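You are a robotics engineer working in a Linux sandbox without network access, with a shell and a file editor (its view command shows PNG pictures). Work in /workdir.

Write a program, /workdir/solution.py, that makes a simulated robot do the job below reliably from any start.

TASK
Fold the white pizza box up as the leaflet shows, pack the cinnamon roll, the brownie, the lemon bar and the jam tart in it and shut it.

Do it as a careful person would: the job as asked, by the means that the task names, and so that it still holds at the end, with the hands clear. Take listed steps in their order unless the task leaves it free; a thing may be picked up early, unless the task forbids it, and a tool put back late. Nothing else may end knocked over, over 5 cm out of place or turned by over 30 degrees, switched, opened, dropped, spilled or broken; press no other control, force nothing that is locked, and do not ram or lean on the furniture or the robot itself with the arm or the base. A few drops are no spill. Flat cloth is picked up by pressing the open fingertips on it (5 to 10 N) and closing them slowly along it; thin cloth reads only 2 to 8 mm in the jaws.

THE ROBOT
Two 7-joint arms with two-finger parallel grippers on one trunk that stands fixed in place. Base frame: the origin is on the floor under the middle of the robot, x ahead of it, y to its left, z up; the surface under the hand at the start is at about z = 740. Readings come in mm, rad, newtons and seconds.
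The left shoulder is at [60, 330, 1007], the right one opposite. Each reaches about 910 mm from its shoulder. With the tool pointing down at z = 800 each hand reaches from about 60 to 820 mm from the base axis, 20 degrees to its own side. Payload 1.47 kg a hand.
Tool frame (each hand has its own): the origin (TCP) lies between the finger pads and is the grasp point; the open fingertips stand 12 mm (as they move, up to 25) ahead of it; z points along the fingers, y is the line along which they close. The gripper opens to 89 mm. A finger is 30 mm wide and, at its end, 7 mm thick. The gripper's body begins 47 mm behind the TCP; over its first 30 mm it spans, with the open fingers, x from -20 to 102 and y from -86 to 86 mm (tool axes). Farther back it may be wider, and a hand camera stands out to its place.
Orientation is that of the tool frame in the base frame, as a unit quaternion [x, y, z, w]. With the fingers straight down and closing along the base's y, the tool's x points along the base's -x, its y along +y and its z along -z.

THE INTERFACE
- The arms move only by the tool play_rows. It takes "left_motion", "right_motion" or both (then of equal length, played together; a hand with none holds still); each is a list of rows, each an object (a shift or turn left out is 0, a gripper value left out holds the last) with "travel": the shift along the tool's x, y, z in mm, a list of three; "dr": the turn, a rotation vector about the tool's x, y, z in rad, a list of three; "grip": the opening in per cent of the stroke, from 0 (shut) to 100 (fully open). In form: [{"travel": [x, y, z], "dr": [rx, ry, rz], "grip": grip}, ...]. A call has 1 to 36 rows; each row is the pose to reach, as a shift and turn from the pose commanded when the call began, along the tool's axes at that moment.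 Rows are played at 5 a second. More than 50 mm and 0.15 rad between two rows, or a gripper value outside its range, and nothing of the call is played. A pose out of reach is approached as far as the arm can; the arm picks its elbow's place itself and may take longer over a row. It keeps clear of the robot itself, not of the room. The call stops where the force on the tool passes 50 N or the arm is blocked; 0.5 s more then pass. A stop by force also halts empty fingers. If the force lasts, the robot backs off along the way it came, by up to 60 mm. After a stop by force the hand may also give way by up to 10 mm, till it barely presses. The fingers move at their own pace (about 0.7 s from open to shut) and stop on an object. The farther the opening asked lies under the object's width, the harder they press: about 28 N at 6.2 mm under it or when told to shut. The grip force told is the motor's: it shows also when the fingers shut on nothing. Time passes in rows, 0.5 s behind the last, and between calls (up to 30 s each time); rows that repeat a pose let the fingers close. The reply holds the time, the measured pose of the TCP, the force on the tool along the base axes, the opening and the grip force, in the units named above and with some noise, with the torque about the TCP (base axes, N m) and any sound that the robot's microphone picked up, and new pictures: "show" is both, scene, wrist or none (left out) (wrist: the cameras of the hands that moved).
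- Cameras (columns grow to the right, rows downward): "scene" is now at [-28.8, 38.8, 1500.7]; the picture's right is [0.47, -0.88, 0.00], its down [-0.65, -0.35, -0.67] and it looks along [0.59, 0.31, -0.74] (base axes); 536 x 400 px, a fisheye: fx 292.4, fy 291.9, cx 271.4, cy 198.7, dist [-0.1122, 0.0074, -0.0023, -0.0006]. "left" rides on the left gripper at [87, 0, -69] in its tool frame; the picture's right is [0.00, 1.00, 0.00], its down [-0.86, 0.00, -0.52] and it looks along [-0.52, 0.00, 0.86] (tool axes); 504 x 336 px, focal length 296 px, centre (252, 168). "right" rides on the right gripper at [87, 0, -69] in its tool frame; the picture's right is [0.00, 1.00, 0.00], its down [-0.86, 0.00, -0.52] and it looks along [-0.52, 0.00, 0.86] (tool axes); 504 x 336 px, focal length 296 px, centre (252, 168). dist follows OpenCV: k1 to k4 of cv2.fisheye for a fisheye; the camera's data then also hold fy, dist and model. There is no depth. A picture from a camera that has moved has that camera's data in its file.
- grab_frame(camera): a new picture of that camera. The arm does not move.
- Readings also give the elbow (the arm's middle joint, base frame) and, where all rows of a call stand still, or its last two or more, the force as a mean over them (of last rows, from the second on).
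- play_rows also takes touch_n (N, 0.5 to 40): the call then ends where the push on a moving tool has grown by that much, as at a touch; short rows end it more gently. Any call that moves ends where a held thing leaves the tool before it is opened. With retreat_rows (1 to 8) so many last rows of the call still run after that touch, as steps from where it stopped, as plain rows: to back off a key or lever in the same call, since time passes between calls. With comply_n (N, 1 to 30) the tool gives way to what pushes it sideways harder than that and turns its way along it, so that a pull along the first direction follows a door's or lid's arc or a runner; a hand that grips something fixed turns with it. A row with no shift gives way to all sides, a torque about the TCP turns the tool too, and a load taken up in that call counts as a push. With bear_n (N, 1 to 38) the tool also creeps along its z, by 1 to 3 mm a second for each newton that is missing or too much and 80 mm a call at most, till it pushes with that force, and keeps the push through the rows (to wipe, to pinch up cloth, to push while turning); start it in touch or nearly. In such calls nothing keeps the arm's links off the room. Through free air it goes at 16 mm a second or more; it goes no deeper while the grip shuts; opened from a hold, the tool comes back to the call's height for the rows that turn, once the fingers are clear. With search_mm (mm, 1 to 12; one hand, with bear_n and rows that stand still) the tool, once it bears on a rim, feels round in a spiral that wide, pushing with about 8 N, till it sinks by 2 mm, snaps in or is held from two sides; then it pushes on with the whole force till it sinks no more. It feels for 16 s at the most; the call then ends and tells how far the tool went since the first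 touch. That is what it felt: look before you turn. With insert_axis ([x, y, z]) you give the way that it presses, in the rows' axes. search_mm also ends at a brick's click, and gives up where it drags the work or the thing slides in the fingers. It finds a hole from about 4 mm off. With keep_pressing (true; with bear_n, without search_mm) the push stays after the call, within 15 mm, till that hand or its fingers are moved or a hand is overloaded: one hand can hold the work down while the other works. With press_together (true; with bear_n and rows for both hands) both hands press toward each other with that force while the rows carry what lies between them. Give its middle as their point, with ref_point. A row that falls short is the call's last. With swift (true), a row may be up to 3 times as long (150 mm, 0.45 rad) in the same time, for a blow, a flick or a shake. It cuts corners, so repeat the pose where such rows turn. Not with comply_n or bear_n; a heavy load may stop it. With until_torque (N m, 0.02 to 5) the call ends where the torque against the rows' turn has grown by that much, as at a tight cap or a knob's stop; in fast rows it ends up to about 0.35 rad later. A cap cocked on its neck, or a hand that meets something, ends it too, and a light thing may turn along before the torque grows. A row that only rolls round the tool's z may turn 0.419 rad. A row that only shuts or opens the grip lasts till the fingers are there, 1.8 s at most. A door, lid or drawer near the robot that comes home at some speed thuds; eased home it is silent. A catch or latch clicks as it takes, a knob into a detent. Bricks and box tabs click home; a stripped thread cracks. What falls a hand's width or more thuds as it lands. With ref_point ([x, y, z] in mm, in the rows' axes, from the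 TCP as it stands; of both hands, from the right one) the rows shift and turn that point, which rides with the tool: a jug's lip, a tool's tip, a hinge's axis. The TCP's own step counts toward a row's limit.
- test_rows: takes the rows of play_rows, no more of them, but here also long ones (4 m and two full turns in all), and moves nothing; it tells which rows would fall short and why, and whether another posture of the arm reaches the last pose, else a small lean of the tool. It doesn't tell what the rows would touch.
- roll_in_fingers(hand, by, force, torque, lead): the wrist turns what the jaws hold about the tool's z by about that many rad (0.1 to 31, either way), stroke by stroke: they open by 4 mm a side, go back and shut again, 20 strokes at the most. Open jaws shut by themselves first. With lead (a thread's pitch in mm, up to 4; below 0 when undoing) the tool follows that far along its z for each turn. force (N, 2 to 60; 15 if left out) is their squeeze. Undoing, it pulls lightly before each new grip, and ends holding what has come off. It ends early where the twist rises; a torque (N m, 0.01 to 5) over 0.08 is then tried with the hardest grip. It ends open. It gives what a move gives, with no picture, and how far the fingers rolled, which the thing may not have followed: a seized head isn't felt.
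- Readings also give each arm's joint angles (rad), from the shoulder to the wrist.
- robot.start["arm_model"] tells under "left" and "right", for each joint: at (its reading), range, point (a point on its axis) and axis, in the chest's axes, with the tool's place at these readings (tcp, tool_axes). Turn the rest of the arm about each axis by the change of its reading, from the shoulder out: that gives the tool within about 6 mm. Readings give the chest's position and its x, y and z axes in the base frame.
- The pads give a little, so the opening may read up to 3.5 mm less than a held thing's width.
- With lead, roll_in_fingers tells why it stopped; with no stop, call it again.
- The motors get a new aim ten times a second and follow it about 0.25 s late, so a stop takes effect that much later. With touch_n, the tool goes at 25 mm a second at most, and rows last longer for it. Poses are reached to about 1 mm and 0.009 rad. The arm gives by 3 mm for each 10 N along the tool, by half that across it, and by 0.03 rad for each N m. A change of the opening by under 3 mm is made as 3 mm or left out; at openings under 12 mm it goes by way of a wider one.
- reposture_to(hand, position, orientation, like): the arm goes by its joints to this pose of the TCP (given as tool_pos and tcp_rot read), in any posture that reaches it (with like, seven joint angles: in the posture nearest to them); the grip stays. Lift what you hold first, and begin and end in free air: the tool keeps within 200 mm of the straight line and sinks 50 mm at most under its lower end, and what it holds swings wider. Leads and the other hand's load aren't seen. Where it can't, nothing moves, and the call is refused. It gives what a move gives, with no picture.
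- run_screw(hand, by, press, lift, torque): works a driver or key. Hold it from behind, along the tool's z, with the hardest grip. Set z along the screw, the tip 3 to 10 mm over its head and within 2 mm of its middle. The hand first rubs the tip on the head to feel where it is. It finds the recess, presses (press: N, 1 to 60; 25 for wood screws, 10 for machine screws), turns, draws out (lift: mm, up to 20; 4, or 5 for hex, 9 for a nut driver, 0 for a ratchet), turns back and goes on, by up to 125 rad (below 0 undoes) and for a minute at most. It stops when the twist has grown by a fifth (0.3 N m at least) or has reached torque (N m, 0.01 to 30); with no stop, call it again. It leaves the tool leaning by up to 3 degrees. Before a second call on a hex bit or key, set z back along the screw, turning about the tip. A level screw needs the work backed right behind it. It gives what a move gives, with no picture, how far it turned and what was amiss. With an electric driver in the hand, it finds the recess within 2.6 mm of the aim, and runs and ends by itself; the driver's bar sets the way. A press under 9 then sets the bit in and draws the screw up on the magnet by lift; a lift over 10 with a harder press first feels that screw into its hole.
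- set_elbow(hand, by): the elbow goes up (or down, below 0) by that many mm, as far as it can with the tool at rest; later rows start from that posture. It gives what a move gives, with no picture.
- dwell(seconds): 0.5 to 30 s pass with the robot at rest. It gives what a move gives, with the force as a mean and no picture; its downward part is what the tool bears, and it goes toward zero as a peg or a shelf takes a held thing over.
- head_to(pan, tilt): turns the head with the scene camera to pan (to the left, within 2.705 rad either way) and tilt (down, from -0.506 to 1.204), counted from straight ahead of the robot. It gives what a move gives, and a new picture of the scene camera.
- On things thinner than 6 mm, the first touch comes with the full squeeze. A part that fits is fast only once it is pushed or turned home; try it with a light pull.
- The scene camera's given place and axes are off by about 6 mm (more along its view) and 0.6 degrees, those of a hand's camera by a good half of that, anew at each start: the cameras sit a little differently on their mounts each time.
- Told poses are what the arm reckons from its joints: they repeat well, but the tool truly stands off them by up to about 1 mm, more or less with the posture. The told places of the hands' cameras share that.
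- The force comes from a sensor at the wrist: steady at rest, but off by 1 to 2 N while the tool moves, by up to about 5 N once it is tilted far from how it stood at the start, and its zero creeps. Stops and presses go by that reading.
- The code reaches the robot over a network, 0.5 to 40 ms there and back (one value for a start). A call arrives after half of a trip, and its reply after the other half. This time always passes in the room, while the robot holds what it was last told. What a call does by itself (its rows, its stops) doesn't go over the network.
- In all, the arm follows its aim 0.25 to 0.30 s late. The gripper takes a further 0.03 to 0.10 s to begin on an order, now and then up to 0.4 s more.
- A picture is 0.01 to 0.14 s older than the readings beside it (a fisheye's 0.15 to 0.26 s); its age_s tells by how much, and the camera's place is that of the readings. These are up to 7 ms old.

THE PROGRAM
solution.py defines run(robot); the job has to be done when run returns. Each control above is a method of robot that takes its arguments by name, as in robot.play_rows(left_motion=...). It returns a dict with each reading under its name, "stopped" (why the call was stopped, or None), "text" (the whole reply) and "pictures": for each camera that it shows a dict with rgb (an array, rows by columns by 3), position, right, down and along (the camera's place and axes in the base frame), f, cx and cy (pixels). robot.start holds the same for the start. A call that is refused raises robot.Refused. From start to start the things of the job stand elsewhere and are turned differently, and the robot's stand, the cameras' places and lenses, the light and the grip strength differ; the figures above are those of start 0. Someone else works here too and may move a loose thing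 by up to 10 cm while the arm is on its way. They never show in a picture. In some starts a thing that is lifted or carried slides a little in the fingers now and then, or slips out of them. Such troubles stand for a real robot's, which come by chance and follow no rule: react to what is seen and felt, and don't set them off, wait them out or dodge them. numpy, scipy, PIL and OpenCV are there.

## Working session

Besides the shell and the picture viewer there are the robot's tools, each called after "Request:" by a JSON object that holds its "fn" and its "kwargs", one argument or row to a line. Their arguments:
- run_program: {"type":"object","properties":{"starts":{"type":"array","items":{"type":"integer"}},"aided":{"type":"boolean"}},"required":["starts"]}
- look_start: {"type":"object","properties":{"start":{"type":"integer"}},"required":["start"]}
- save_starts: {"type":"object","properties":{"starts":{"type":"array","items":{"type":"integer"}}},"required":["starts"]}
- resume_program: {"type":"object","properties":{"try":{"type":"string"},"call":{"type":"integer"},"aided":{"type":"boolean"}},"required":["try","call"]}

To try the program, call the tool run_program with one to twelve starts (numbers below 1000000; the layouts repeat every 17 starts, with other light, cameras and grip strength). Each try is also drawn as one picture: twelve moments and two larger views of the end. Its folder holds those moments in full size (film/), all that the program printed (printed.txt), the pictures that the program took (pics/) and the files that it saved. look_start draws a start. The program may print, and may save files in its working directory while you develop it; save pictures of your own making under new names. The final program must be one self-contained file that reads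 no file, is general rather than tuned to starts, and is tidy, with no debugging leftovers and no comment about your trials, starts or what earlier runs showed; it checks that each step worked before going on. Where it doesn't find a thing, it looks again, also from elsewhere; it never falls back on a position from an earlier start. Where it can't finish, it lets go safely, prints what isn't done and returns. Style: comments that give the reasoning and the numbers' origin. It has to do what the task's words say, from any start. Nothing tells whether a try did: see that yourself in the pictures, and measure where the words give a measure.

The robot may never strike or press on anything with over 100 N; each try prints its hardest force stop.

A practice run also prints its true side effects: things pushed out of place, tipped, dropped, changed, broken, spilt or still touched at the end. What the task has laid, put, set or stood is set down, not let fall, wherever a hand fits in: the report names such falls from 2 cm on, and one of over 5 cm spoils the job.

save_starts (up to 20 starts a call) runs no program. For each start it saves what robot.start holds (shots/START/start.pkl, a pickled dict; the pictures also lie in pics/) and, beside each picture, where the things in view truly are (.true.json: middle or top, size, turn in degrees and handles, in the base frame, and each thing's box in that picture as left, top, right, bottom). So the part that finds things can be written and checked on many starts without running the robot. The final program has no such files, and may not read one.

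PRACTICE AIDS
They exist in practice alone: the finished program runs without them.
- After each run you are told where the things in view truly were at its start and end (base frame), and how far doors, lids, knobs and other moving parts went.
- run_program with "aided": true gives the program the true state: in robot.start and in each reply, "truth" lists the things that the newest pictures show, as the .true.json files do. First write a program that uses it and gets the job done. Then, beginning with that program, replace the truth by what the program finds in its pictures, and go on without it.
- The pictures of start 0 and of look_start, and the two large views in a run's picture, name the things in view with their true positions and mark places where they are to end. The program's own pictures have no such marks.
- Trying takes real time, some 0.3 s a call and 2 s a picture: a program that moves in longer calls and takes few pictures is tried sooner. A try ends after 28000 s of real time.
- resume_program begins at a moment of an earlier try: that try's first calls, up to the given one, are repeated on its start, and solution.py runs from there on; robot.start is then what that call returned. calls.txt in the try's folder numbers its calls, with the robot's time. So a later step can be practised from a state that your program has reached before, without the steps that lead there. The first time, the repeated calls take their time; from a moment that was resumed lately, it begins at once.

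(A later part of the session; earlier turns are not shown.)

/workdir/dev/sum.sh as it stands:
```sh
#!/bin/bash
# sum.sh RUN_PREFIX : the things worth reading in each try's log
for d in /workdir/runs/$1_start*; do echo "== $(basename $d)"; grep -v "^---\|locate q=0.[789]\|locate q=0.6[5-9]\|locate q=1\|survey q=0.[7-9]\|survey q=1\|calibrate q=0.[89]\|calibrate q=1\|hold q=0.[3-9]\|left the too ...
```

Request:
{"fn": "run_program", "kwargs": {
  "starts": [60,61,62,63,64,65,66,67,52,54,56,58],
  "aided": true
}}

```text
start 60: the program ran to its end; ended at 913 s after 507 calls; force stops 0; side effects: none; picture: runs/085_start60/film.png
truly, at the start (base frame, mm): white pizza box middle [447.0, 170.0, 741.0], turned -3.0 degrees; cinnamon roll middle [409.0, -151.0, 758.0], turned 76.0 degrees; white pizza box inside top [447.0, 171.0, 743.0], turned -3.0 degrees; brownie middle [509.0, -102.0, 755.0], turned 81.0 degrees; lemon bar middle [492.0, -172.0, 755.0], turned 72.0 degrees; jam tart middle [426.0, -81.0, 754.0], turned 76.0 degrees; baking tin middle [459.0, -127.0, 744.0], turned 76.0 degrees; white pizza box inner wall middle [439.0, 6.0, 741.0], turned to 0.0 degrees (shut 90.0, open 0.0); white pizza box left front ear middle [337.0, 62.0, 741.0], turned to -0.0 degrees (shut 90.0, open 0.0); white pizza box front wall middle [442.0, 60.0, 741.0], turned to -0.0 degrees (shut 90.0, open 0.0); white pizza box left side middle [342.0, 174.0, 741.0], turned to 0.0 degrees (shut 90.0, open 0.0); white pizza box wall top middle [441.0, 33.0, 741.0], turned to -0.0 degrees (shut 90.0, open 0.0); white pizza box right front ear middle [547.0, 53.0, 741.0], turned to -0.0 degrees (shut 90.0, open 0.0); white pizza box right side middle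 [552.0, 165.0, 741.0], turned to 0.0 degrees (shut 90.0, open 0.0); white pizza box left back ear middle [347.0, 284.0, 741.0], turned to 0.0 degrees (shut 90.0, open 0.0); white pizza box back wall middle [452.0, 280.0, 741.0], turned to -0.0 degrees (shut 90.0, open 0.0)
truly, at the end (base frame, mm): baking tin middle [459.0, -127.0, 744.0], turned 76.0 degrees; white pizza box left back ear middle [378.0, 229.0, 765.0], turned to 89.4 degrees (shut 90.0, open 0.0); white pizza box back wall middle [434.0, 232.0, 765.0], turned to 87.4 degrees (shut 90.0, open 0.0); airlock bell middle [470.0, -730.0, 761.0], turned -90.0 degrees
truly, parts that move: white pizza box inner wall turns from 90 (shut) to 0 (open) degrees: 0 at the start, 0 to 99.9 on the way, 90 at the end; white pizza box left front ear turns from 90 (shut) to 0 (open) degrees: -0 at the start, -27.9 to 156 on the way, 89.6 at the end; white pizza box front wall turns from 90 (shut) to 0 (open) degrees: -0 at the start, -2 to 90.6 on the way, 89.4 at the end; white pizza box left side turns from 90 (shut) to 0 (open) degrees: 0 at the start, 0 to 146.6 on the way, 89.3 at the end; white pizza box wall top turns from 90 (shut) to 0 (open) degrees: -0 at the start, -0 to 97.9 on the way, 89.2 at the end; white pizza box right front ear turns from 90 (shut) to 0 (open) degrees: -0 at the start, -19 to 153.9 on the way, 89.6 at the end; white pizza box right side turns from 90 (shut) to 0 (open) degrees: 0 at the start, 0 to 142.9 on the way, 89.4 at the end; white pizza box left back ear turns from 90 (shut) to 0 (open) degrees: 0 at the start, -27.9 to 151.3 on the way, 89.4 at the end

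start 61: the program ran to its end; ended at 948 s after 528 calls; force stops 0; side effects: none; picture: runs/085_start61/film.png
truly, at the start (base frame, mm): white pizza box middle [371.0, 221.0, 741.0], turned -39.0 degrees; cinnamon roll middle [408.0, -97.0, 758.0], turned -46.0 degrees; white pizza box inside top [373.0, 223.0, 743.0], turned -39.0 degrees; brownie middle [395.0, -209.0, 755.0], turned -41.0 degrees; lemon bar middle [346.0, -157.0, 755.0], turned -50.0 degrees; jam tart middle [457.0, -149.0, 754.0], turned -46.0 degrees; baking tin middle [402.0, -153.0, 744.0], turned -46.0 degrees; white pizza box right side middle [453.0, 155.0, 741.0], turned to 0.0 degrees (shut 90.0, open 0.0); white pizza box back wall middle [441.0, 307.0, 741.0], turned to -0.0 degrees (shut 90.0, open 0.0); white pizza box right back ear middle [522.0, 240.0, 741.0], turned to 0.0 degrees (shut 90.0, open 0.0); white pizza box front wall middle [302.0, 136.0, 741.0], turned to -0.0 degrees (shut 90.0, open 0.0); white pizza box right front ear middle [382.0, 68.0, 741.0], turned to -0.0 degrees (shut 90.0, open 0.0); white pizza box left side middle [290.0, 288.0, 741.0], turned to 0.0 degrees (shut 90.0, open 0.0); white pizza box wall top middle [285.0, 115.0, 741.0], turned to -0.0 degrees (shut 90.0, open 0.0); white pizza box left back ear middle [359.0, 373.0, 741.0], turned to 0.0 degrees (shut 90.0, open 0.0); white pizza box inner wall middle [268.0, 94.0, 741.0], turned to 0.0 degrees (shut 90.0, open 0.0)
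truly, at the end (base frame, mm): baking tin middle [402.0, -153.0, 744.0], turned -46.0 degrees; white pizza box left back ear middle [378.0, 225.0, 765.0], turned to 89.4 degrees (shut 90.0, open 0.0); white pizza box back wall middle [433.0, 229.0, 765.0], turned to 87.3 degrees (shut 90.0, open 0.0)
truly, parts that move: white pizza box right side turns from 90 (shut) to 0 (open) degrees: 0 at the start, 0 to 143 on the way, 89.5 at the end; white pizza box back wall turns from 90 (shut) to 0 (open) degrees: -0 at the start, -2 to 90.5 on the way, 87.3 at the end; white pizza box right back ear turns from 90 (shut) to 0 (open) degrees: 0 at the start, -19.2 to 145.8 on the way, 89.4 at the end; white pizza box front wall turns from 90 (shut) to 0 (open) degrees: -0 at the start, -2.3 to 90.6 on the way, 89.4 at the end; white pizza box right front ear turns from 90 (shut) to 0 (open) degrees: -0 at the start, -19.3 to 156.9 on the way, 89.6 at the end; white pizza box left side turns from 90 (shut) to 0 (open) degrees: 0 at the start, 0 to 147.3 on the way, 89.3 at the end; white pizza box wall top turns from 90 (shut) to 0 (open) degrees: -0 at the start, -0.1 to 94.4 on the way, 87.5 at the end; white pizza box left back ear turns from 90 (shut) to 0 (open) degrees: 0 at the start, -30.2 to 148.8 on the way, 89.4 at the end

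start 62: the program ran to its end; ended at 826 s after 469 calls; force stops 0; side effects: none; picture: runs/085_start62/film.png
truly, at the start (base frame, mm): white pizza box middle [388.0, 175.0, 741.0], turned 10.0 degrees; cinnamon roll middle [526.0, -276.0, 758.0], turned 159.0 degrees; white pizza box inside top [388.0, 176.0, 743.0], turned 10.0 degrees; brownie middle [491.0, -170.0, 755.0], turned 164.0 degrees; lemon bar middle [558.0, -196.0, 755.0], turned 155.0 degrees; jam tart middle [459.0, -250.0, 754.0], turned 159.0 degrees; white pizza box front wall middle [406.0, 66.0, 741.0], turned to -0.0 degrees (shut 90.0, open 0.0); white pizza box right front ear middle [510.0, 81.0, 741.0], turned to -0.0 degrees (shut 90.0, open 0.0); white pizza box wall top middle [411.0, 39.0, 741.0], turned to -0.0 degrees (shut 90.0, open 0.0); white pizza box inner wall middle [415.0, 13.0, 741.0], turned to 0.0 degrees (shut 90.0, open 0.0); white pizza box right side middle [492.0, 192.0, 741.0], turned to 0.0 degrees (shut 90.0, open 0.0); white pizza box left front ear middle [303.0, 46.0, 741.0], turned to -0.0 degrees (shut 90.0, open 0.0); white pizza box left side middle [284.0, 157.0, 741.0], turned to 0.0 degrees (shut 90.0, open 0.0); white pizza box back wall middle [369.0, 283.0, 741.0], turned to -0.0 degrees (shut 90.0, open 0.0); white pizza box right back ear middle [473.0, 300.0, 741.0], turned to 0.0 degrees (shut 90.0, open 0.0); white pizza box left back ear middle [266.0, 265.0, 741.0], turned to 0.0 degrees (shut 90.0, open 0.0)
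truly, at the end (base frame, mm): white pizza box middle [425.0, 192.0, 741.0], turned 1.0 degrees; cinnamon roll middle [526.0, -276.0, 758.0], turned 159.0 degrees; white pizza box inside top [425.0, 194.0, 743.0], turned 1.0 degrees; brownie middle [458.0, 227.0, 754.0], turned -179.0 degrees; lemon bar middle [393.0, 157.0, 754.0], turned -178.0 degrees; jam tart middle [459.0, 157.0, 753.0], turned -175.0 degrees; white pizza box lid flap middle [419.0, 442.0, 888.0], turned to 61.6 degrees (shut 90.0, open 0.0); white pizza box left lid wing middle [344.0, 370.0, 836.0], turned to 92.2 degrees (shut 90.0, open 0.0); white pizza box lid middle [420.0, 381.0, 820.0], turned to -0.2 degrees (shut 90.0, open 0.0); white pizza box right lid wing middle [497.0, 374.0, 836.0], turned to 91.3 degrees (shut 90.0, open 0.0); baking tin middle [508.0, -223.0, 744.0], turned 159.0 degrees; white pizza box left back ear middle [367.0, 276.0, 765.0], turned to 84.7 degrees (shut 90.0, open 0.0); white pizza box back wall middle [422.0, 297.0, 756.0], turned to 37.6 degrees (shut 90.0, open 0.0); white pizza box right back ear middle [478.0, 279.0, 765.0], turned to 85.2 degrees (shut 90.0, open 0.0); airlock bell middle [470.0, -730.0, 761.0], turned -90.0 degrees; white pizza box left side middle [343.0, 190.0, 765.0], turned to 89.2 degrees (shut 90.0, open 0.0)
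truly, parts that move: white pizza box front wall turns from 90 (shut) to 0 (open) degrees: -0 at the start, -2.2 to 90.7 on the way, 89.4 at the end; white pizza box right front ear turns from 90 (shut) to 0 (open) degrees: -0 at the start, -20.4 to 156.2 on the way, 89.6 at the end; white pizza box wall top turns from 90 (shut) to 0 (open) degrees: -0 at the start, -0 to 98 on the way, 88.5 at the end; white pizza box inner wall turns from 90 (shut) to 0 (open) degrees: 0 at the start, 0 to 100.5 on the way, 90.6 at the end; white pizza box right side turns from 90 (shut) to 0 (open) degrees: 0 at the start, 0 to 143.5 on the way, 89.6 at the end; white pizza box left front ear turns from 90 (shut) to 0 (open) degrees: -0 at the start, -31.7 to 155.3 on the way, 89.6 at the end; white pizza box left side turns from 90 (shut) to 0 (open) degrees: 0 at the start, 0 to 147.6 on the way, 89.2 at the end; white pizza box back wall turns from 90 (shut) to 0 (open) degrees: -0 at the start, -1.9 to 86.5 on the way, 37.6 at the end

start 63: the program ran to its end; ended at 916 s after 517 calls; force stops 0; side effects: none; picture: runs/085_start63/film.png
truly, at the start (base frame, mm): white pizza box middle [439.0, 46.0, 741.0], turned 11.0 degrees; cinnamon roll middle [393.0, -344.0, 758.0], turned 85.0 degrees; white pizza box inside top [439.0, 48.0, 743.0], turned 11.0 degrees; brownie middle [486.0, -281.0, 755.0], turned 90.0 degrees; lemon bar middle [479.0, -353.0, 755.0], turned 81.0 degrees; jam tart middle [400.0, -273.0, 754.0], turned 85.0 degrees; baking tin middle [440.0, -313.0, 744.0], turned 85.0 degrees; white pizza box front wall middle [460.0, -62.0, 741.0], turned to -0.0 degrees (shut 90.0, open 0.0); white pizza box wall top middle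 [465.0, -88.0, 741.0], turned to -0.0 degrees (shut 90.0, open 0.0); white pizza box right side middle [543.0, 66.0, 741.0], turned to 0.0 degrees (shut 90.0, open 0.0); white pizza box right front ear middle [563.0, -45.0, 741.0], turned to -0.0 degrees (shut 90.0, open 0.0); white pizza box inner wall middle [470.0, -115.0, 741.0], turned to 0.0 degrees (shut 90.0, open 0.0); white pizza box left side middle [336.0, 27.0, 741.0], turned to 0.0 degrees (shut 90.0, open 0.0); white pizza box left front ear middle [357.0, -84.0, 741.0], turned to -0.0 degrees (shut 90.0, open 0.0); white pizza box back wall middle [419.0, 155.0, 741.0], turned to -0.0 degrees (shut 90.0, open 0.0); white pizza box right back ear middle [522.0, 173.0, 741.0], turned to 0.0 degrees (shut 90.0, open 0.0)
truly, at the end (base frame, mm): baking tin middle [440.0, -313.0, 744.0], turned 85.0 degrees; white pizza box back wall middle [434.0, 272.0, 765.0], turned to 87.3 degrees (shut 90.0, open 0.0); white pizza box lid middle [433.0, 192.0, 788.0], turned to 93.0 degrees (shut 90.0, open 0.0); white pizza box left lid wing middle [357.0, 190.0, 770.0], turned to 93.1 degrees (shut 90.0, open 0.0)
truly, parts that move: white pizza box front wall turns from 90 (shut) to 0 (open) degrees: -0 at the start, -2.6 to 90.6 on the way, 89.4 at the end; white pizza box wall top turns from 90 (shut) to 0 (open) degrees: -0 at the start, -0.1 to 98 on the way, 88.3 at the end; white pizza box right side turns from 90 (shut) to 0 (open) degrees: 0 at the start, 0 to 143.1 on the way, 89.7 at the end; white pizza box right front ear turns from 90 (shut) to 0 (open) degrees: -0 at the start, -19.5 to 158.2 on the way, 89.6 at the end; white pizza box inner wall turns from 90 (shut) to 0 (open) degrees: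 0 at the start, 0 to 100.1 on the way, 90.8 at the end; white pizza box left side turns from 90 (shut) to 0 (open) degrees: 0 at the start, 0 to 146.6 on the way, 89.3 at the end; white pizza box left front ear turns from 90 (shut) to 0 (open) degrees: -0 at the start, -27.9 to 155.8 on the way, 89.6 at the end; white pizza box back wall turns from 90 (shut) to 0 (open) degrees: -0 at the start, -1.9 to 90.6 on the way, 87.3 at the end

start 64: the program ran to its end; ended at 874 s after 482 calls; force stops 0; side effects: none; picture: runs/085_start64/film.png
truly, at the start (base frame, mm): white pizza box middle [347.0, 82.0, 741.0], turned 15.0 degrees; cinnamon roll middle [441.0, -254.0, 758.0], turned -40.0 degrees; white pizza box inside top [347.0, 84.0, 743.0], turned 15.0 degrees; brownie middle [441.0, -366.0, 755.0], turned -35.0 degrees; lemon bar middle [386.0, -320.0, 755.0], turned -44.0 degrees; jam tart middle [496.0, -300.0, 754.0], turned -40.0 degrees; white pizza box right front ear middle [478.0, 0.0, 741.0], turned to -0.0 degrees (shut 90.0, open 0.0); white pizza box right side middle [449.0, 109.0, 741.0], turned to -0.0 degrees (shut 90.0, open 0.0); baking tin middle [441.0, -310.0, 744.0], turned -40.0 degrees; white pizza box front wall middle [375.0, -24.0, 741.0], turned to -0.0 degrees (shut 90.0, open 0.0); white pizza box wall top middle [382.0, -50.0, 741.0], turned to -0.0 degrees (shut 90.0, open 0.0); white pizza box inner wall middle [389.0, -76.0, 741.0], turned to -0.0 degrees (shut 90.0, open 0.0); white pizza box right back ear middle [421.0, 215.0, 741.0], turned to 0.0 degrees (shut 90.0, open 0.0); white pizza box back wall middle [319.0, 189.0, 741.0], turned to -0.0 degrees (shut 90.0, open 0.0); white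 pizza box left front ear middle [274.0, -53.0, 741.0], turned to -0.0 degrees (shut 90.0, open 0.0); white pizza box left side middle [246.0, 56.0, 741.0], turned to -0.0 degrees (shut 90.0, open 0.0)
truly, at the end (base frame, mm): baking tin middle [441.0, -310.0, 744.0], turned -40.0 degrees; white pizza box back wall middle [416.0, 263.0, 765.0], turned to 87.4 degrees (shut 90.0, open 0.0)
truly, parts that move: white pizza box right front ear turns from 90 (shut) to 0 (open) degrees: -0 at the start, -20.4 to 155.7 on the way, 89.6 at the end; white pizza box right side turns from 90 (shut) to 0 (open) degrees: -0 at the start, -0 to 143.5 on the way, 89.4 at the end; white pizza box front wall turns from 90 (shut) to 0 (open) degrees: -0 at the start, -1.6 to 90.6 on the way, 89.4 at the end; white pizza box wall top turns from 90 (shut) to 0 (open) degrees: -0 at the start, -0.1 to 97.8 on the way, 86.9 at the end; white pizza box inner wall turns from 90 (shut) to 0 (open) degrees: -0 at the start, -0 to 109.4 on the way, 92.2 at the end; white pizza box right back ear turns from 90 (shut) to 0 (open) degrees: 0 at the start, -20.4 to 145 on the way, 89.4 at the end; white pizza box back wall turns from 90 (shut) to 0 (open) degrees: -0 at the start, -1.9 to 90.5 on the way, 87.4 at the end; white pizza box left front ear turns from 90 (shut) to 0 (open) degrees: -0 at the start, -37.6 to 160.1 on the way, 89.6 at the end

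start 65: the program ran to its end; ended at 906 s after 498 calls; force stops 0; side effects: none; picture: runs/085_start65/film.png
truly, at the start (base frame, mm): white pizza box middle [422.0, 226.0, 741.0], turned -7.0 degrees; cinnamon roll middle [369.0, -111.0, 758.0], turned 18.0 degrees; white pizza box inside top [422.0, 228.0, 743.0], turned -7.0 degrees; brownie middle [464.0, -171.0, 755.0], turned 23.0 degrees; lemon bar middle [395.0, -193.0, 755.0], turned 14.0 degrees; jam tart middle [437.0, -89.0, 754.0], turned 18.0 degrees; white pizza box right side middle [526.0, 214.0, 741.0], turned to 0.0 degrees (shut 90.0, open 0.0); baking tin middle [416.0, -141.0, 744.0], turned 18.0 degrees; white pizza box back wall middle [434.0, 335.0, 741.0], turned to -0.0 degrees (shut 90.0, open 0.0); white pizza box front wall middle [409.0, 116.0, 741.0], turned to -0.0 degrees (shut 90.0, open 0.0); white pizza box right back ear middle [538.0, 323.0, 741.0], turned to 0.0 degrees (shut 90.0, open 0.0); white pizza box right front ear middle [513.0, 102.0, 741.0], turned to -0.0 degrees (shut 90.0, open 0.0); white pizza box wall top middle [406.0, 90.0, 741.0], turned to -0.0 degrees (shut 90.0, open 0.0); white pizza box left side middle [317.0, 238.0, 741.0], turned to 0.0 degrees (shut 90.0, open 0.0); white pizza box inner wall middle [403.0, 63.0, 741.0], turned to 0.0 degrees (shut 90.0, open 0.0); white pizza box left back ear middle [330.0, 347.0, 741.0], turned to 0.0 degrees (shut 90.0, open 0.0)
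truly, at the end (base frame, mm): baking tin middle [416.0, -141.0, 744.0], turned 18.0 degrees; airlock bell middle [470.0, -680.0, 761.0], turned -90.0 degrees; white pizza box back wall middle [432.0, 233.0, 765.0], turned to 87.4 degrees (shut 90.0, open 0.0)
truly, parts that move: white pizza box right side turns from 90 (shut) to 0 (open) degrees: 0 at the start, 0 to 144.8 on the way, 89.3 at the end; white pizza box back wall turns from 90 (shut) to 0 (open) degrees: -0 at the start, -1.9 to 90.5 on the way, 87.4 at the end; white pizza box front wall turns from 90 (shut) to 0 (open) degrees: -0 at the start, -2.1 to 90.6 on the way, 89.4 at the end; white pizza box right back ear turns from 90 (shut) to 0 (open) degrees: 0 at the start, -24 to 144.9 on the way, 89.4 at the end; white pizza box right front ear turns from 90 (shut) to 0 (open) degrees: -0 at the start, -24.1 to 156.9 on the way, 89.6 at the end; white pizza box wall top turns from 90 (shut) to 0 (open) degrees: -0 at the start, -0.1 to 97.1 on the way, 89.4 at the end; white pizza box left side turns from 90 (shut) to 0 (open) degrees: 0 at the start, 0 to 148.7 on the way, 89.3 at the end; white pizza box inner wall turns from 90 (shut) to 0 (open) degrees: 0 at the start, 0 to 109 on the way, 89.8 at the end

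start 66: the program ran to its end; ended at 969 s after 545 calls; force stops 0; side effects: none; picture: runs/085_start66/film.png
truly, at the start (base frame, mm): white pizza box middle [462.0, 350.0, 741.0], turned -41.0 degrees; cinnamon roll middle [586.0, -79.0, 758.0], turned 125.0 degrees; white pizza box inside top [463.0, 351.0, 743.0], turned -41.0 degrees; brownie middle [616.0, 30.0, 755.0], turned 130.0 degrees; lemon bar middle [657.0, -29.0, 755.0], turned 121.0 degrees; jam tart middle [545.0, -20.0, 754.0], turned 125.0 degrees; white pizza box front wall middle [391.0, 266.0, 741.0], turned to -0.0 degrees (shut 90.0, open 0.0); white pizza box wall top middle [373.0, 246.0, 741.0], turned to -0.0 degrees (shut 90.0, open 0.0); white pizza box inner wall middle [356.0, 226.0, 741.0], turned to 0.0 degrees (shut 90.0, open 0.0); white pizza box left front ear middle [309.0, 333.0, 741.0], turned to -0.0 degrees (shut 90.0, open 0.0); white pizza box right front ear middle [469.0, 196.0, 741.0], turned to -0.0 degrees (shut 90.0, open 0.0); white pizza box left side middle [383.0, 419.0, 741.0], turned to 0.0 degrees (shut 90.0, open 0.0); white pizza box right side middle [542.0, 282.0, 741.0], turned to 0.0 degrees (shut 90.0, open 0.0); baking tin middle [601.0, -25.0, 744.0], turned 125.0 degrees; white pizza box back wall middle [534.0, 434.0, 741.0], turned to -0.0 degrees (shut 90.0, open 0.0); white pizza box left back ear middle [454.0, 502.0, 741.0], turned to 0.0 degrees (shut 90.0, open 0.0)
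truly, at the end (base frame, mm): white pizza box left back ear middle [367.0, 227.0, 765.0], turned to 89.4 degrees (shut 90.0, open 0.0); airlock bell middle [520.0, -680.0, 761.0], turned -90.0 degrees; white pizza box back wall middle [422.0, 232.0, 765.0], turned to 87.3 degrees (shut 90.0, open 0.0)
truly, parts that move: white pizza box front wall turns from 90 (shut) to 0 (open) degrees: -0 at the start, -2 to 90.7 on the way, 89.4 at the end; white pizza box wall top turns from 90 (shut) to 0 (open) degrees: -0 at the start, -0.1 to 98 on the way, 89.1 at the end; white pizza box inner wall turns from 90 (shut) to 0 (open) degrees: 0 at the start, 0 to 100.1 on the way, 90 at the end; white pizza box left front ear turns from 90 (shut) to 0 (open) degrees: -0 at the start, -27.9 to 158.7 on the way, 89.6 at the end; white pizza box right front ear turns from 90 (shut) to 0 (open) degrees: -0 at the start, -18.8 to 156.3 on the way, 89.6 at the end; white pizza box left side turns from 90 (shut) to 0 (open) degrees: 0 at the start, 0 to 146.5 on the way, 89.3 at the end; white pizza box right side turns from 90 (shut) to 0 (open) degrees: 0 at the start, 0 to 142.9 on the way, 89.4 at the end; white pizza box back wall turns from 90 (shut) to 0 (open) degrees: -0 at the start, -1.9 to 90.5 on the way, 87.3 at the end

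start 67: the program ran to its end; ended at 924 s after 516 calls; force stops 0; side effects: none; picture: runs/085_start67/film.png
truly, at the start (base frame, mm): white pizza box middle [518.0, 208.0, 741.0], turned 49.0 degrees; cinnamon roll middle [570.0, -223.0, 758.0], turned 88.0 degrees; white pizza box inside top [517.0, 209.0, 743.0], turned 49.0 degrees; brownie middle [658.0, -154.0, 755.0], turned 93.0 degrees; lemon bar middle [656.0, -226.0, 755.0], turned 84.0 degrees; jam tart middle [572.0, -151.0, 754.0], turned 88.0 degrees; white pizza box left side middle [449.0, 129.0, 741.0], turned to 0.0 degrees (shut 90.0, open 0.0); white pizza box left back ear middle [367.0, 201.0, 741.0], turned to 0.0 degrees (shut 90.0, open 0.0); white pizza box back wall middle [435.0, 281.0, 741.0], turned to -0.0 degrees (shut 90.0, open 0.0); white pizza box left front ear middle [534.0, 55.0, 741.0], turned to -0.0 degrees (shut 90.0, open 0.0); white pizza box front wall middle [601.0, 135.0, 741.0], turned to -0.0 degrees (shut 90.0, open 0.0); white pizza box left lid wing middle [291.0, 280.0, 741.0], turned to 0.0 degrees (shut 90.0, open 0.0); white pizza box wall top middle [621.0, 118.0, 741.0], turned to -0.0 degrees (shut 90.0, open 0.0); white pizza box right side middle [588.0, 287.0, 741.0], turned to -0.0 degrees (shut 90.0, open 0.0); white pizza box lid middle [356.0, 350.0, 741.0], turned to -0.0 degrees (shut 90.0, open 0.0); white pizza box right back ear middle [505.0, 359.0, 741.0], turned to 0.0 degrees (shut 90.0, open 0.0)
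truly, at the end (base frame, mm): white pizza box left back ear middle [396.0, 228.0, 765.0], turned to 89.4 degrees (shut 90.0, open 0.0); white pizza box back wall middle [451.0, 232.0, 765.0], turned to 87.4 degrees (shut 90.0, open 0.0)
truly, parts that move: white pizza box left side turns from 90 (shut) to 0 (open) degrees: 0 at the start, 0 to 146.8 on the way, 89.3 at the end; white pizza box left back ear turns from 90 (shut) to 0 (open) degrees: 0 at the start, -28.2 to 146.9 on the way, 89.4 at the end; white pizza box back wall turns from 90 (shut) to 0 (open) degrees: -0 at the start, -1.9 to 90.6 on the way, 87.4 at the end; white pizza box left front ear turns from 90 (shut) to 0 (open) degrees: -0 at the start, -28.2 to 157.8 on the way, 89.6 at the end; white pizza box front wall turns from 90 (shut) to 0 (open) degrees: -0 at the start, -0 to 90.6 on the way, 89.4 at the end; white pizza box left lid wing turns from 90 (shut) to 0 (open) degrees: 0 at the start, 0 to 160.2 on the way, 94.4 at the end; white pizza box wall top turns from 90 (shut) to 0 (open) degrees: -0 at the start, -0.1 to 98 on the way, 88 at the end; white pizza box right side turns from 90 (shut) to 0 (open) degrees: -0 at the start, -0 to 143.5 on the way, 89.5 at the end

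start 52: the program ran to its end; ended at 887 s after 495 calls; force stops 0; side effects: none; picture: runs/085_start52/film.png
truly, at the start (base frame, mm): white pizza box middle [413.0, 235.0, 741.0], turned 20.0 degrees; cinnamon roll middle [455.0, -133.0, 758.0], turned 86.0 degrees; white pizza box inside top [413.0, 237.0, 743.0], turned 20.0 degrees; brownie middle [545.0, -67.0, 755.0], turned 91.0 degrees; lemon bar middle [541.0, -139.0, 755.0], turned 82.0 degrees; jam tart middle [460.0, -62.0, 754.0], turned 86.0 degrees; baking tin middle [500.0, -100.0, 744.0], turned 86.0 degrees; white pizza box back wall middle [375.0, 339.0, 741.0], turned to -0.0 degrees (shut 90.0, open 0.0); white pizza box left side middle [314.0, 199.0, 741.0], turned to 0.0 degrees (shut 90.0, open 0.0); white pizza box left back ear middle [277.0, 302.0, 741.0], turned to 0.0 degrees (shut 90.0, open 0.0); white pizza box right side middle [512.0, 272.0, 741.0], turned to 0.0 degrees (shut 90.0, open 0.0); white pizza box front wall middle [451.0, 132.0, 741.0], turned to -0.0 degrees (shut 90.0, open 0.0); white pizza box inner wall middle [470.0, 82.0, 741.0], turned to 0.0 degrees (shut 90.0, open 0.0); white pizza box right back ear middle [474.0, 374.0, 741.0], turned to 0.0 degrees (shut 90.0, open 0.0); white pizza box left front ear middle [354.0, 93.0, 741.0], turned to -0.0 degrees (shut 90.0, open 0.0); white pizza box wall top middle [461.0, 106.0, 741.0], turned to -0.0 degrees (shut 90.0, open 0.0)
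truly, at the end (base frame, mm): airlock bell middle [420.0, -680.0, 761.0], turned -90.0 degrees; white pizza box back wall middle [404.0, 232.0, 765.0], turned to 87.3 degrees (shut 90.0, open 0.0); baking tin middle [500.0, -100.0, 744.0], turned 86.0 degrees
truly, parts that move: white pizza box back wall turns from 90 (shut) to 0 (open) degrees: -0 at the start, -2 to 90.6 on the way, 87.3 at the end; white pizza box left side turns from 90 (shut) to 0 (open) degrees: 0 at the start, 0 to 146.5 on the way, 89.3 at the end; white pizza box left back ear turns from 90 (shut) to 0 (open) degrees: 0 at the start, -27.9 to 149.3 on the way, 89.4 at the end; white pizza box right side turns from 90 (shut) to 0 (open) degrees: 0 at the start, 0 to 144 on the way, 89.5 at the end; white pizza box front wall turns from 90 (shut) to 0 (open) degrees: -0 at the start, -1.2 to 90.6 on the way, 89.4 at the end; white pizza box inner wall turns from 90 (shut) to 0 (open) degrees: 0 at the start, 0 to 101.5 on the way, 91.3 at the end; white pizza box right back ear turns from 90 (shut) to 0 (open) degrees: 0 at the start, -22 to 145.5 on the way, 89.4 at the end; white pizza box left front ear turns from 90 (shut) to 0 (open) degrees: -0 at the start, -27.9 to 156.7 on the way, 89.6 at the end

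start 54: the program ran to its end; ended at 872 s after 480 calls; force stops 0; side effects: none; picture: runs/085_start54/film.png
truly, at the start (base frame, mm): white pizza box middle [418.0, 75.0, 741.0], turned 12.0 degrees; cinnamon roll middle [462.0, -244.0, 758.0], turned -3.0 degrees; white pizza box inside top [418.0, 77.0, 743.0], turned 12.0 degrees; brownie middle [529.0, -334.0, 755.0], turned 2.0 degrees; lemon bar middle [457.0, -330.0, 755.0], turned -7.0 degrees; jam tart middle [533.0, -248.0, 754.0], turned -3.0 degrees; white pizza box front wall middle [442.0, -32.0, 741.0], turned to -0.0 degrees (shut 90.0, open 0.0); white pizza box right side middle [521.0, 97.0, 741.0], turned to 0.0 degrees (shut 90.0, open 0.0); white pizza box right front ear middle [545.0, -12.0, 741.0], turned to -0.0 degrees (shut 90.0, open 0.0); white pizza box wall top middle [447.0, -59.0, 741.0], turned to -0.0 degrees (shut 90.0, open 0.0); white pizza box inner wall middle [453.0, -85.0, 741.0], turned to 0.0 degrees (shut 90.0, open 0.0); white pizza box left side middle [316.0, 53.0, 741.0], turned to 0.0 degrees (shut 90.0, open 0.0); white pizza box left front ear middle [340.0, -57.0, 741.0], turned to -0.0 degrees (shut 90.0, open 0.0); white pizza box back wall middle [395.0, 183.0, 741.0], turned to -0.0 degrees (shut 90.0, open 0.0); white pizza box right back ear middle [498.0, 205.0, 741.0], turned to 0.0 degrees (shut 90.0, open 0.0); white pizza box left back ear middle [293.0, 160.0, 741.0], turned to 0.0 degrees (shut 90.0, open 0.0)
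truly, at the end (base frame, mm): baking tin middle [495.0, -289.0, 744.0], turned -3.0 degrees; white pizza box back wall middle [439.0, 272.0, 765.0], turned to 87.4 degrees (shut 90.0, open 0.0); white pizza box left lid wing middle [361.0, 191.0, 769.0], turned to 94.3 degrees (shut 90.0, open 0.0)
truly, parts that move: white pizza box front wall turns from 90 (shut) to 0 (open) degrees: -0 at the start, -1.6 to 90.6 on the way, 89.4 at the end; white pizza box right side turns from 90 (shut) to 0 (open) degrees: 0 at the start, 0 to 142.9 on the way, 89.4 at the end; white pizza box right front ear turns from 90 (shut) to 0 (open) degrees: -0 at the start, -18.8 to 156.8 on the way, 89.6 at the end; white pizza box wall top turns from 90 (shut) to 0 (open) degrees: -0 at the start, -0.1 to 97.7 on the way, 89.4 at the end; white pizza box inner wall turns from 90 (shut) to 0 (open) degrees: 0 at the start, 0 to 101.2 on the way, 89.7 at the end; white pizza box left side turns from 90 (shut) to 0 (open) degrees: 0 at the start, 0 to 146.6 on the way, 89.4 at the end; white pizza box left front ear turns from 90 (shut) to 0 (open) degrees: -0 at the start, -27.9 to 157.2 on the way, 89.6 at the end; white pizza box back wall turns from 90 (shut) to 0 (open) degrees: -0 at the start, -1.9 to 90.5 on the way, 87.4 at the end

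start 56: the program ran to its end; ended at 940 s after 535 calls; force stops 0; side effects: none; picture: runs/085_start56/film.png
truly, at the start (base frame, mm): white pizza box middle [357.0, 258.0, 741.0], turned 14.0 degrees; cinnamon roll middle [459.0, -75.0, 758.0], turned -85.0 degrees; white pizza box inside top [356.0, 259.0, 743.0], turned 14.0 degrees; brownie middle [379.0, -154.0, 755.0], turned -80.0 degrees; lemon bar middle [373.0, -82.0, 755.0], turned -89.0 degrees; jam tart middle [465.0, -147.0, 754.0], turned -85.0 degrees; white pizza box front wall middle [383.0, 151.0, 741.0], turned to -0.0 degrees (shut 90.0, open 0.0); white pizza box right front ear middle [486.0, 174.0, 741.0], turned to -0.0 degrees (shut 90.0, open 0.0); white pizza box wall top middle [390.0, 125.0, 741.0], turned to -0.0 degrees (shut 90.0, open 0.0); white pizza box inner wall middle [396.0, 99.0, 741.0], turned to 0.0 degrees (shut 90.0, open 0.0); baking tin middle [419.0, -115.0, 744.0], turned -85.0 degrees; white pizza box right side middle [459.0, 283.0, 741.0], turned to 0.0 degrees (shut 90.0, open 0.0); white pizza box left front ear middle [282.0, 123.0, 741.0], turned to -0.0 degrees (shut 90.0, open 0.0); white pizza box left side middle [254.0, 232.0, 741.0], turned to 0.0 degrees (shut 90.0, open 0.0); white pizza box right back ear middle [432.0, 389.0, 741.0], turned to 0.0 degrees (shut 90.0, open 0.0); white pizza box back wall middle [330.0, 365.0, 741.0], turned to -0.0 degrees (shut 90.0, open 0.0)
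truly, at the end (base frame, mm): baking tin middle [419.0, -115.0, 744.0], turned -85.0 degrees; white pizza box back wall middle [437.0, 234.0, 765.0], turned to 87.3 degrees (shut 90.0, open 0.0)
truly, parts that move: white pizza box front wall turns from 90 (shut) to 0 (open) degrees: -0 at the start, -0.1 to 90.6 on the way, 89.4 at the end; white pizza box right front ear turns from 90 (shut) to 0 (open) degrees: -0 at the start, -19.2 to 155.5 on the way, 89.6 at the end; white pizza box wall top turns from 90 (shut) to 0 (open) degrees: -0 at the start, -0 to 97.8 on the way, 86.2 at the end; white pizza box inner wall turns from 90 (shut) to 0 (open) degrees: 0 at the start, 0 to 101 on the way, 92.9 at the end; white pizza box right side turns from 90 (shut) to 0 (open) degrees: 0 at the start, 0 to 143 on the way, 89.5 at the end; white pizza box left front ear turns from 90 (shut) to 0 (open) degrees: -0 at the start, -27.9 to 159.1 on the way, 89.6 at the end; white pizza box left side turns from 90 (shut) to 0 (open) degrees: 0 at the start, 0 to 146.5 on the way, 89.3 at the end; white pizza box right back ear turns from 90 (shut) to 0 (open) degrees: 0 at the start, -19.2 to 143.7 on the way, 89.4 at the end

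start 58: the program ran to its end; ended at 946 s after 517 calls; force stops 0; side effects: none; picture: runs/085_start58/film.png
truly, at the start (base frame, mm): white pizza box middle [512.0, 219.0, 741.0], turned 51.0 degrees; cinnamon roll middle [588.0, -63.0, 758.0], turned -18.0 degrees; white pizza box inside top [511.0, 220.0, 743.0], turned 51.0 degrees; brownie middle [630.0, -167.0, 755.0], turned -13.0 degrees; lemon bar middle [562.0, -145.0, 755.0], turned -22.0 degrees; jam tart middle [657.0, -85.0, 754.0], turned -18.0 degrees; white pizza box back wall middle [426.0, 288.0, 741.0], turned to -0.0 degrees (shut 90.0, open 0.0); white pizza box left side middle [447.0, 137.0, 741.0], turned to 0.0 degrees (shut 90.0, open 0.0); white pizza box left back ear middle [361.0, 205.0, 741.0], turned to 0.0 degrees (shut 90.0, open 0.0); white pizza box right side middle [578.0, 301.0, 741.0], turned to -0.0 degrees (shut 90.0, open 0.0); white pizza box right back ear middle [492.0, 369.0, 741.0], turned to 0.0 degrees (shut 90.0, open 0.0); white pizza box front wall middle [599.0, 150.0, 741.0], turned to -0.0 degrees (shut 90.0, open 0.0); white pizza box left front ear middle [535.0, 66.0, 741.0], turned to -0.0 degrees (shut 90.0, open 0.0); white pizza box lid middle [344.0, 353.0, 741.0], turned to -0.0 degrees (shut 90.0, open 0.0); white pizza box wall top middle [620.0, 133.0, 741.0], turned to 0.0 degrees (shut 90.0, open 0.0); white pizza box left lid wing middle [282.0, 281.0, 741.0], turned to 0.0 degrees (shut 90.0, open 0.0)
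truly, at the end (base frame, mm): white pizza box back wall middle [457.0, 229.0, 765.0], turned to 87.4 degrees (shut 90.0, open 0.0)
truly, parts that move: white pizza box back wall turns from 90 (shut) to 0 (open) degrees: -0 at the start, -1.9 to 90.6 on the way, 87.4 at the end; white pizza box left side turns from 90 (shut) to 0 (open) degrees: 0 at the start, 0 to 145.1 on the way, 89.5 at the end; white pizza box left back ear turns from 90 (shut) to 0 (open) degrees: 0 at the start, -25 to 150.1 on the way, 89.4 at the end; white pizza box right side turns from 90 (shut) to 0 (open) degrees: -0 at the start, -0 to 143.4 on the way, 89.5 at the end; white pizza box right back ear turns from 90 (shut) to 0 (open) degrees: 0 at the start, -20.2 to 149.5 on the way, 89.4 at the end; white pizza box front wall turns from 90 (shut) to 0 (open) degrees: -0 at the start, -3.9 to 90.7 on the way, 89.4 at the end; white pizza box left front ear turns from 90 (shut) to 0 (open) degrees: -0 at the start, -25 to 155 on the way, 89.6 at the end; white pizza box lid turns from 90 (shut) to 0 (open) degrees: -0 at the start, -3 to 93.1 on the way, 93.1 at the end
```

```bash
cd /workdir; dev/sum.sh 085 150 | cut -c1-170; grep -h "  grip " runs/085_*/log.txt | awk '{print $2,$(NF-9),$(NF-8),$(NF-7),$(NF-6),$(NF-5),$(NF-4),$(NF-3)}' | sort | cut -c1-60 | awk '{printf "%s | ", $0} NR%4==0{print ""}'
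```

```text
== 085_start52
The box is folded, packed and shut.
[448 t=887] end bw=87 lbe=89 rbe=89 ([405.0, 144.0, 741.0], 1.0, 0)
96 58 53 44 44 42 94 35 71 71 54 36 33 37 39 
== 085_start54
The box is folded, packed and shut.
[434 t=872] end bw=87 lbe=89 llw=94 rbe=89 ([437.0, 185.0, 741.0], -1.0, 0)
99 56 53 44 44 41 66 36 70 70 54 44 36 39 40 
== 085_start56
Packing the jam tart: it is no longer where it was
The box is folded, packed and shut.
[482 t=940] end bw=87 lbe=89 rbe=89 ([438.0, 146.0, 741.0], 1.0, 0)
      2 --- carry cinnamon roll
      2 --- carry jam tart
102 57 52 45 43 43 98 35 71 70 55 29 32 35 36 15 39 
== 085_start58
The box is folded, packed and shut.
[468 t=946] end bw=87 lbe=89 ([457.0, 141.0, 741.0], 0.0, 0)
135 57 51 43 43 42 97 35 72 71 53 42 44 38 38 
== 085_start60
The box is folded, packed and shut.
[460 t=913] end bw=87 lbe=89 rbe=89 ([433.0, 145.0, 741.0], -1.0, 0)
96 57 54 44 45 46 120 35 71 71 52 36 33 35 37 
== 085_start61
Packing the lemon bar: it is no longer where it was
The box is folded, packed and shut.
[476 t=948] end bw=87 lbe=89 ([433.0, 141.0, 741.0], 0.0, 0)
      2 --- carry lemon bar
131 57 52 45 43 42 98 35 72 71 53 36 40 14 36 39 
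== 085_start62
Packing the cinnamon roll: the right hand does not reach [527. -277. 891.]
Packing the cinnamon roll: the right hand does not reach [526. -277. 891.]
Packing the cinnamon roll: the right hand does not reach [526. -277. 891.]
Packing the cinnamon roll: the right hand does not reach [526. -277. 891.]
Packing the cinnamon roll: the right hand does not reach [526. -277. 891.]
Stopped: still outside the box: cinnamon roll. Not done: pack the pastries, shut the box.
[418 t=826] end bw=38 lbe=85 llw=92 ls=89 l=-0 lf=62 rbe=85 rlw=91 ([425.0, 192.0, 741.0], 1.0, 0)
      5 --- carry cinnamon roll
96 58 51 43 43 43 89 37 72 69 56 10 10 10 11 8 35 38 
== 085_start63
Packing the jam tart: it is no longer where it was
The box is folded, packed and shut.
[466 t=916] end bw=87 lbe=89 llw=93 l=93 rbe=89 ([432.0, 184.0, 741.0], -1.0, 0)
      2 --- carry jam tart
99 58 53 44 43 42 88 35 70 71 51 46 35 40 15 46 
== 085_start64
The box is folded, packed and shut.
[435 t=874] end bw=87 lbe=89 rbe=89 ([421.0, 175.0, 741.0], 3.0, 0)
98 56 52 44 42 42 62 36 71 70 53 42 48 37 41 
== 085_start65
The box is folded, packed and shut.
[451 t=906] end bw=87 lbe=89 rbe=89 ([433.0, 145.0, 741.0], 1.0, 0)
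96 58 53 46 43 43 96 36 73 73 53 42 37 36 40 
== 085_start66
The box is folded, packed and shut.
[495 t=969] end bw=87 lbe=89 rbe=89 ([424.0, 145.0, 741.0], 1.0, 0)
135 57 55 46 42 41 150 34 69 69 52 37 33 35 37 
== 085_start67
The box is folded, packed and shut.
[467 t=924] end bw=87 lbe=89 ([451.0, 145.0, 741.0], 0.0, 0)
130 56 53 43 47 42 97 36 72 71 53 37 34 36 39 
brownie 41.0 is 42.0 F 2.7 off [ | brownie 46.0 ask 41.0 is 42.0 F 2.2 | brownie 46.0 ask 41.0 is 42.0 F 3.2 | brownie 46.0 ask 41.0 is 42.0 F 3.7 | 
brownie 46.0 ask 41.0 is 42.1 F 2.2 | brownie 46.0 ask 41.0 is 42.4 F 2.7 | brownie 46.0 ask 41.0 is 42.4 F 2.9 | brownie 46.0 ask 41.0 is 42.5 F 2.9 | 
brownie ask 41.0 is 42.0 F 2.6 off | brownie ask 41.0 is 42.0 F 2.9 off | brownie ask 41.0 is 42.0 F 3.0 off | brownie ask 41.0 is 42.1 F 2.9 off | 
cinnamon 43.5 is 43.9 F 1.7 off [ | cinnamon 43.5 is 44.4 F 3.2 off [ | cinnamon 51.0 ask 43.5 is 43.5 F 2.8 | cinnamon 51.0 ask 43.5 is 43.6 F 3.7 | 
cinnamon 51.0 ask 43.5 is 43.9 F 2.0 | cinnamon 51.0 ask 43.5 is 44.0 F 1.9 | cinnamon 51.0 ask 43.5 is 44.0 F 2.1 | cinnamon 51.0 ask 43.5 is 44.0 F 2.3 | 
cinnamon 51.0 ask 43.5 is 44.4 F 2.3 | cinnamon ask 43.5 is 44.1 F 2.5 off | cinnamon ask 43.5 is 44.4 F 1.5 off | cinnamon ask 43.5 is 44.7 F 3.0 off | 
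jam 52.0 ask 45.5 is 46.0 F 2.6 | jam 52.0 ask 45.5 is 46.4 F 2.0 | jam 52.0 ask 45.5 is 46.4 F 3.2 | jam 52.0 ask 45.5 is 46.7 F 2.3 | 
jam 52.0 ask 45.5 is 46.8 F 2.4 | jam 52.0 ask 45.5 is 46.8 F 3.8 | jam 52.0 ask 45.5 is 47.2 F 3.3 | jam ask 45.5 is 46.3 F 3.1 off | 
jam ask 45.5 is 46.8 F 2.3 off | jam ask 45.5 is 46.9 F 1.8 off | jam ask 45.5 is 47.3 F 2.9 off | jam ask 45.5 is 47.6 F 3.2 off | 
lemon 42.0 ask 40.2 is 41.1 F 3.1 | lemon 42.0 ask 40.2 is 41.1 F 3.1 | lemon 42.0 ask 40.2 is 41.1 F 3.4 | lemon 42.0 ask 40.2 is 41.2 F 3.1 | 
lemon 42.0 ask 40.2 is 41.2 F 3.3 | lemon 42.0 ask 40.2 is 41.2 F 3.3 | lemon 42.0 ask 40.2 is 41.2 F 3.4 | lemon 42.0 ask 40.2 is 41.2 F 4.0 | 
lemon 42.0 ask 40.2 is 41.3 F 2.8 | lemon 42.0 ask 40.2 is 41.3 F 3.0 | lemon ask 40.2 is 41.1 F 2.9 off | lemon ask 40.2 is 41.2 F 4.6 off | 
```

```bash
cd /workdir; grep -A8 "carry cinnamon" runs/085_start56/log.txt | cut -c1-200 | head -20; grep -h "  tray " runs/085_*/log.txt | grep jam; grep -h "left the tool" runs/085_*/log.txt | grep '!!' | awk '{print $3}' | sort | uniq -c; grep -n "in_tray" runs/085_start56/calls.log | cut -c1-200 | head -3
```

```text
--- carry cinnamon roll t=676.1
  grip cinnamon roll across 51.0 ask 43.5 is 44.4 F 3.2 off [ 2.6 -1. ]
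   !! 337 carry:1259 stopped in row 4 (right hand): the held thing left the tool; the commanded pose is now the measured one
     337 carry:1259 t=695 gap 384 r tip [  18.5 -225.5   70.6] F [-0.2  0.2  0.6] w 45.5 g 0 STOP stopped in row 4 (right hand): the held thing left the tool;
Packing the cinnamon roll: stopped in row 4 (right hand): the held thing left the tool; the commanded pose is now the measured one
  tray []
--- carry cinnamon roll t=706.0
  grip cinnamon roll across 51.0 ask 43.5 is 44.4 F 2.3 off [-0.5  0.7]
  tray [('cin', -32.0, 36.0)]
--- carry brownie t=738.9
  grip brownie across 46.0 ask 41.0 is 42.0 F 3.7 off [-0.3  0.6]
  tray [('cin', -32.0, 36.0), ('bro', 33.0, 36.0)]
--- carry lemon bar t=774.2
  grip lemon bar across 42.0 ask 40.2 is 41.2 F 4.0 off [0.1 0.5]
  tray [('cin', -32.0, 36.0), ('bro', 33.0, 36.0), ('lem', -33.0, -33.0)]
  tray [('cin', -34.0, 34.0), ('bro', 33.0, 36.0), ('lem', -33.0, -34.0), ('jam', 34.0, -33.0)]
  tray [('cin', -33.0, 37.0), ('bro', 32.0, 37.0), ('lem', -33.0, -33.0), ('jam', 33.0, -34.0)]
  tray [('cin', -32.0, 36.0), ('bro', 33.0, 37.0), ('lem', -33.0, -33.0), ('jam', 34.0, -32.0)]
  tray [('cin', -34.0, 37.0), ('bro', 33.0, 36.0), ('lem', -32.0, -30.0), ('jam', 34.0, -33.0)]
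  tray [('cin', -32.0, 37.0), ('bro', 34.0, 38.0), ('lem', -32.0, -33.0), ('jam', 33.0, -31.0)]
  tray [('cin', -36.0, 37.0), ('bro', 30.0, 37.0), ('lem', -33.0, -33.0), ('jam', 33.0, -33.0)]
  tray [('bro', 34.0, 37.0), ('lem', -33.0, -31.0), ('jam', 33.0, -33.0)]
  tray [('cin', -35.0, 35.0), ('bro', 32.0, 35.0), ('lem', -34.0, -32.0), ('jam', 33.0, -34.0)]
  tray [('cin', -33.0, 36.0), ('bro', 34.0, 36.0), ('lem', -34.0, -32.0), ('jam', 33.0, -32.0)]
  tray [('cin', -35.0, 33.0), ('bro', 32.0, 34.0), ('lem', -33.0, -37.0), ('jam', 32.0, -36.0)]
  tray [('cin', -33.0, 37.0), ('bro', 33.0, 37.0), ('lem', -34.0, -32.0), ('jam', 31.0, -32.0)]
  tray [('cin', -32.0, 34.0), ('bro', 32.0, 35.0), ('lem', -34.0, -34.0), ('jam', 32.0, -34.0)]
      1 act:1124
      1 carry:1259
      1 carry:1260
      1 grip_softly:1236
      3 roll_over:1021
      1 tuck_flap:1356
      3 tuck_flap:1357
385:[347 t=706] in_tray q=0.76 [437.4 148.9] 1.0 err [-0.2 -1.2] 0.1 fw=90/89 wt=90/86 iw=90/93 bw=36/37 l=2/-0 f=61 ns=90/89 nfe=90/90 nbe=73/84 nw=91/92 fs=90 ffe=90 fbe=68/85 fw=91
409:[370 t=739] in_tray q=0.79 [437.4 148.9] 1.0 err [-0.2 -1.2] 0.1 fw=90/89 wt=90/86 iw=90/93 bw=36/37 l=2/-0 f=61 ns=90/89 nfe=90/90 nbe=72/84 nw=91/92 fs=90 ffe=90 fbe=68/85 fw=91
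433:[393 t=774] in_tray q=0.77 [437.2 149. ] 1.0 err [-0.4 -1.1] 0.1 fw=90/89 wt=90/86 iw=90/93 bw=36/37 l=2/-0 f=61 ns=90/89 nfe=90/90 nbe=72/84 nw=92/92 fs=90 ffe=90 fbe=67/85 fw=91
```

```bash
cd /workdir; grep -n "^3[2-4][0-9] " runs/085_start56/calls.log | cut -c1-170 | sed -n 8,28p; for d in runs/085_*; do grep -B1 -A2 "carry:1260" $d/log.txt | cut -c1-200; done; grep -n "t=69[0-9]\|69[0-9]\.[0-9]" runs/085_start56/calls.txt | cut -c1-200 | head; ls runs/085_start56 | head -30
```

```text
364:327 look:632 t=680 gap 439 
365:328 carry:1247 t=683 gap 396 r tip [  18.4 -225.4  138.5] F [-0.2  0.5  0.9] w 88.7 g 0 q [ 0.7  0.1 -0.1  2.1  0.   0.9  1.2] 
366:329 carry:1248 t=684 gap 378 r tip [  19.  -226.4   49.8] F [-0.2  0.5  1. ] w 60.9 g 0 
367:330 carry:1250 t=685 gap 378 
368:331 carry:1252 t=688 gap 369 r tip [  19.5 -226.2    9.5] F [-0.1  0.4  0.9] w 60.9 g 0 
369:332 grip_softly:1235 t=689 gap 369 r tip [  19.5 -226.     9.9] F [-0.1  0.4  0.8] w 54.8 g 0 
370:333 grip_softly:1236 t=690 gap 370 r tip [  19.4 -226.    10.9] F [-0.4  0.2  2.5] w 45.2 g 3 
371:334 grip_softly:1237 t=692 gap 370 r tip [  19.5 -226.    10.9] F [-0.7 -0.1  3.7] w 44.4 g 4 
372:335 grip_softly:1237 t=692 gap 370 r tip [  19.5 -226.    10.9] F [-0.3  0.1  3.6] w 44.4 g 3 
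373:336 grip_softly:1237 t=694 gap 370 r tip [  19.5 -226.    10.9] F [-0.3  0.3  3.4] w 44.4 g 3 
374:337 carry:1259 t=695 gap 384 r tip [  18.5 -225.5   70.6] F [-0.2  0.2  0.6] w 45.5 g 0 STOP stopped in row 4 (right hand): the held thing left the tool;
375:338 carry:1259 t=696 gap 384 
376:339 carry:1259 t=697 gap 384 
377:340 carry:1259 t=698 gap 384 
378:341 empty_hand:1273 t=699 gap 384 
379:342 empty_hand:1273 t=700 gap 384 
380:343 empty_hand:1273 t=701 gap 384 
381:344 let_go:655 t=702 gap 394 r tip [  18.4 -225.7  110.1] F [-0.1  0.2  0.6] w 42.3 g 0 
382:345 look:630 t=704 gap 203 r tip [-49.8  10.8 183.5] F [-0.3  0.2  0.8] w 42.3 g 0 q [ 1.3  0.3 -0.3  1.8 -0.3  0.9  1.2] 
383:346 look:631 t=705 gap 203 r tip [-54.2  11.2 194.5] F [-0.1  0.   0.7] w 88.7 g 0 
384:347 look:632 t=706 gap 203 
  grip cinnamon roll across 51.0 ask 43.5 is 44.4 F 1.5 off [1.3 1. ]
   !! 337 carry:1260 stopped in row 20 (right hand): the held thing left the tool; the commanded pose is now the measured one
     337 carry:1260 t=689 gap 220 r tip [-32.4  22.7  70.9] F [ 0.6 -0.6  0. ] w 44.0 g 2 STOP stopped in row 20 (right hand): the held thing left the tool
  tray [('cin', -35.0, 35.0)]
--- carry brownie t=705.4
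367:367 690.4 s play_rows
368:368 691.5 s dwell
369:369 692.5 s dwell
370:370 693.5 s dwell
371:371 695.3 s play_rows
372:372 696.3 s dwell
373:373 697.3 s dwell
374:374 698.3 s dwell
375:375 699.4 s dwell
calls.log
calls.txt
film
film.png
log.txt
pics
printed.txt
solution.py
state_102.5.txt
state_159.9.txt
state_212.4.txt
state_258.2.txt
state_301.9.txt
state_345.3.txt
state_443.8.txt
state_479.3.txt
state_550.8.txt
state_620.9.txt
state_676.1.txt
state_706.0.txt
state_738.9.txt
state_774.2.txt
state_810.9.txt
state_826.2.txt
state_865.5.txt
```

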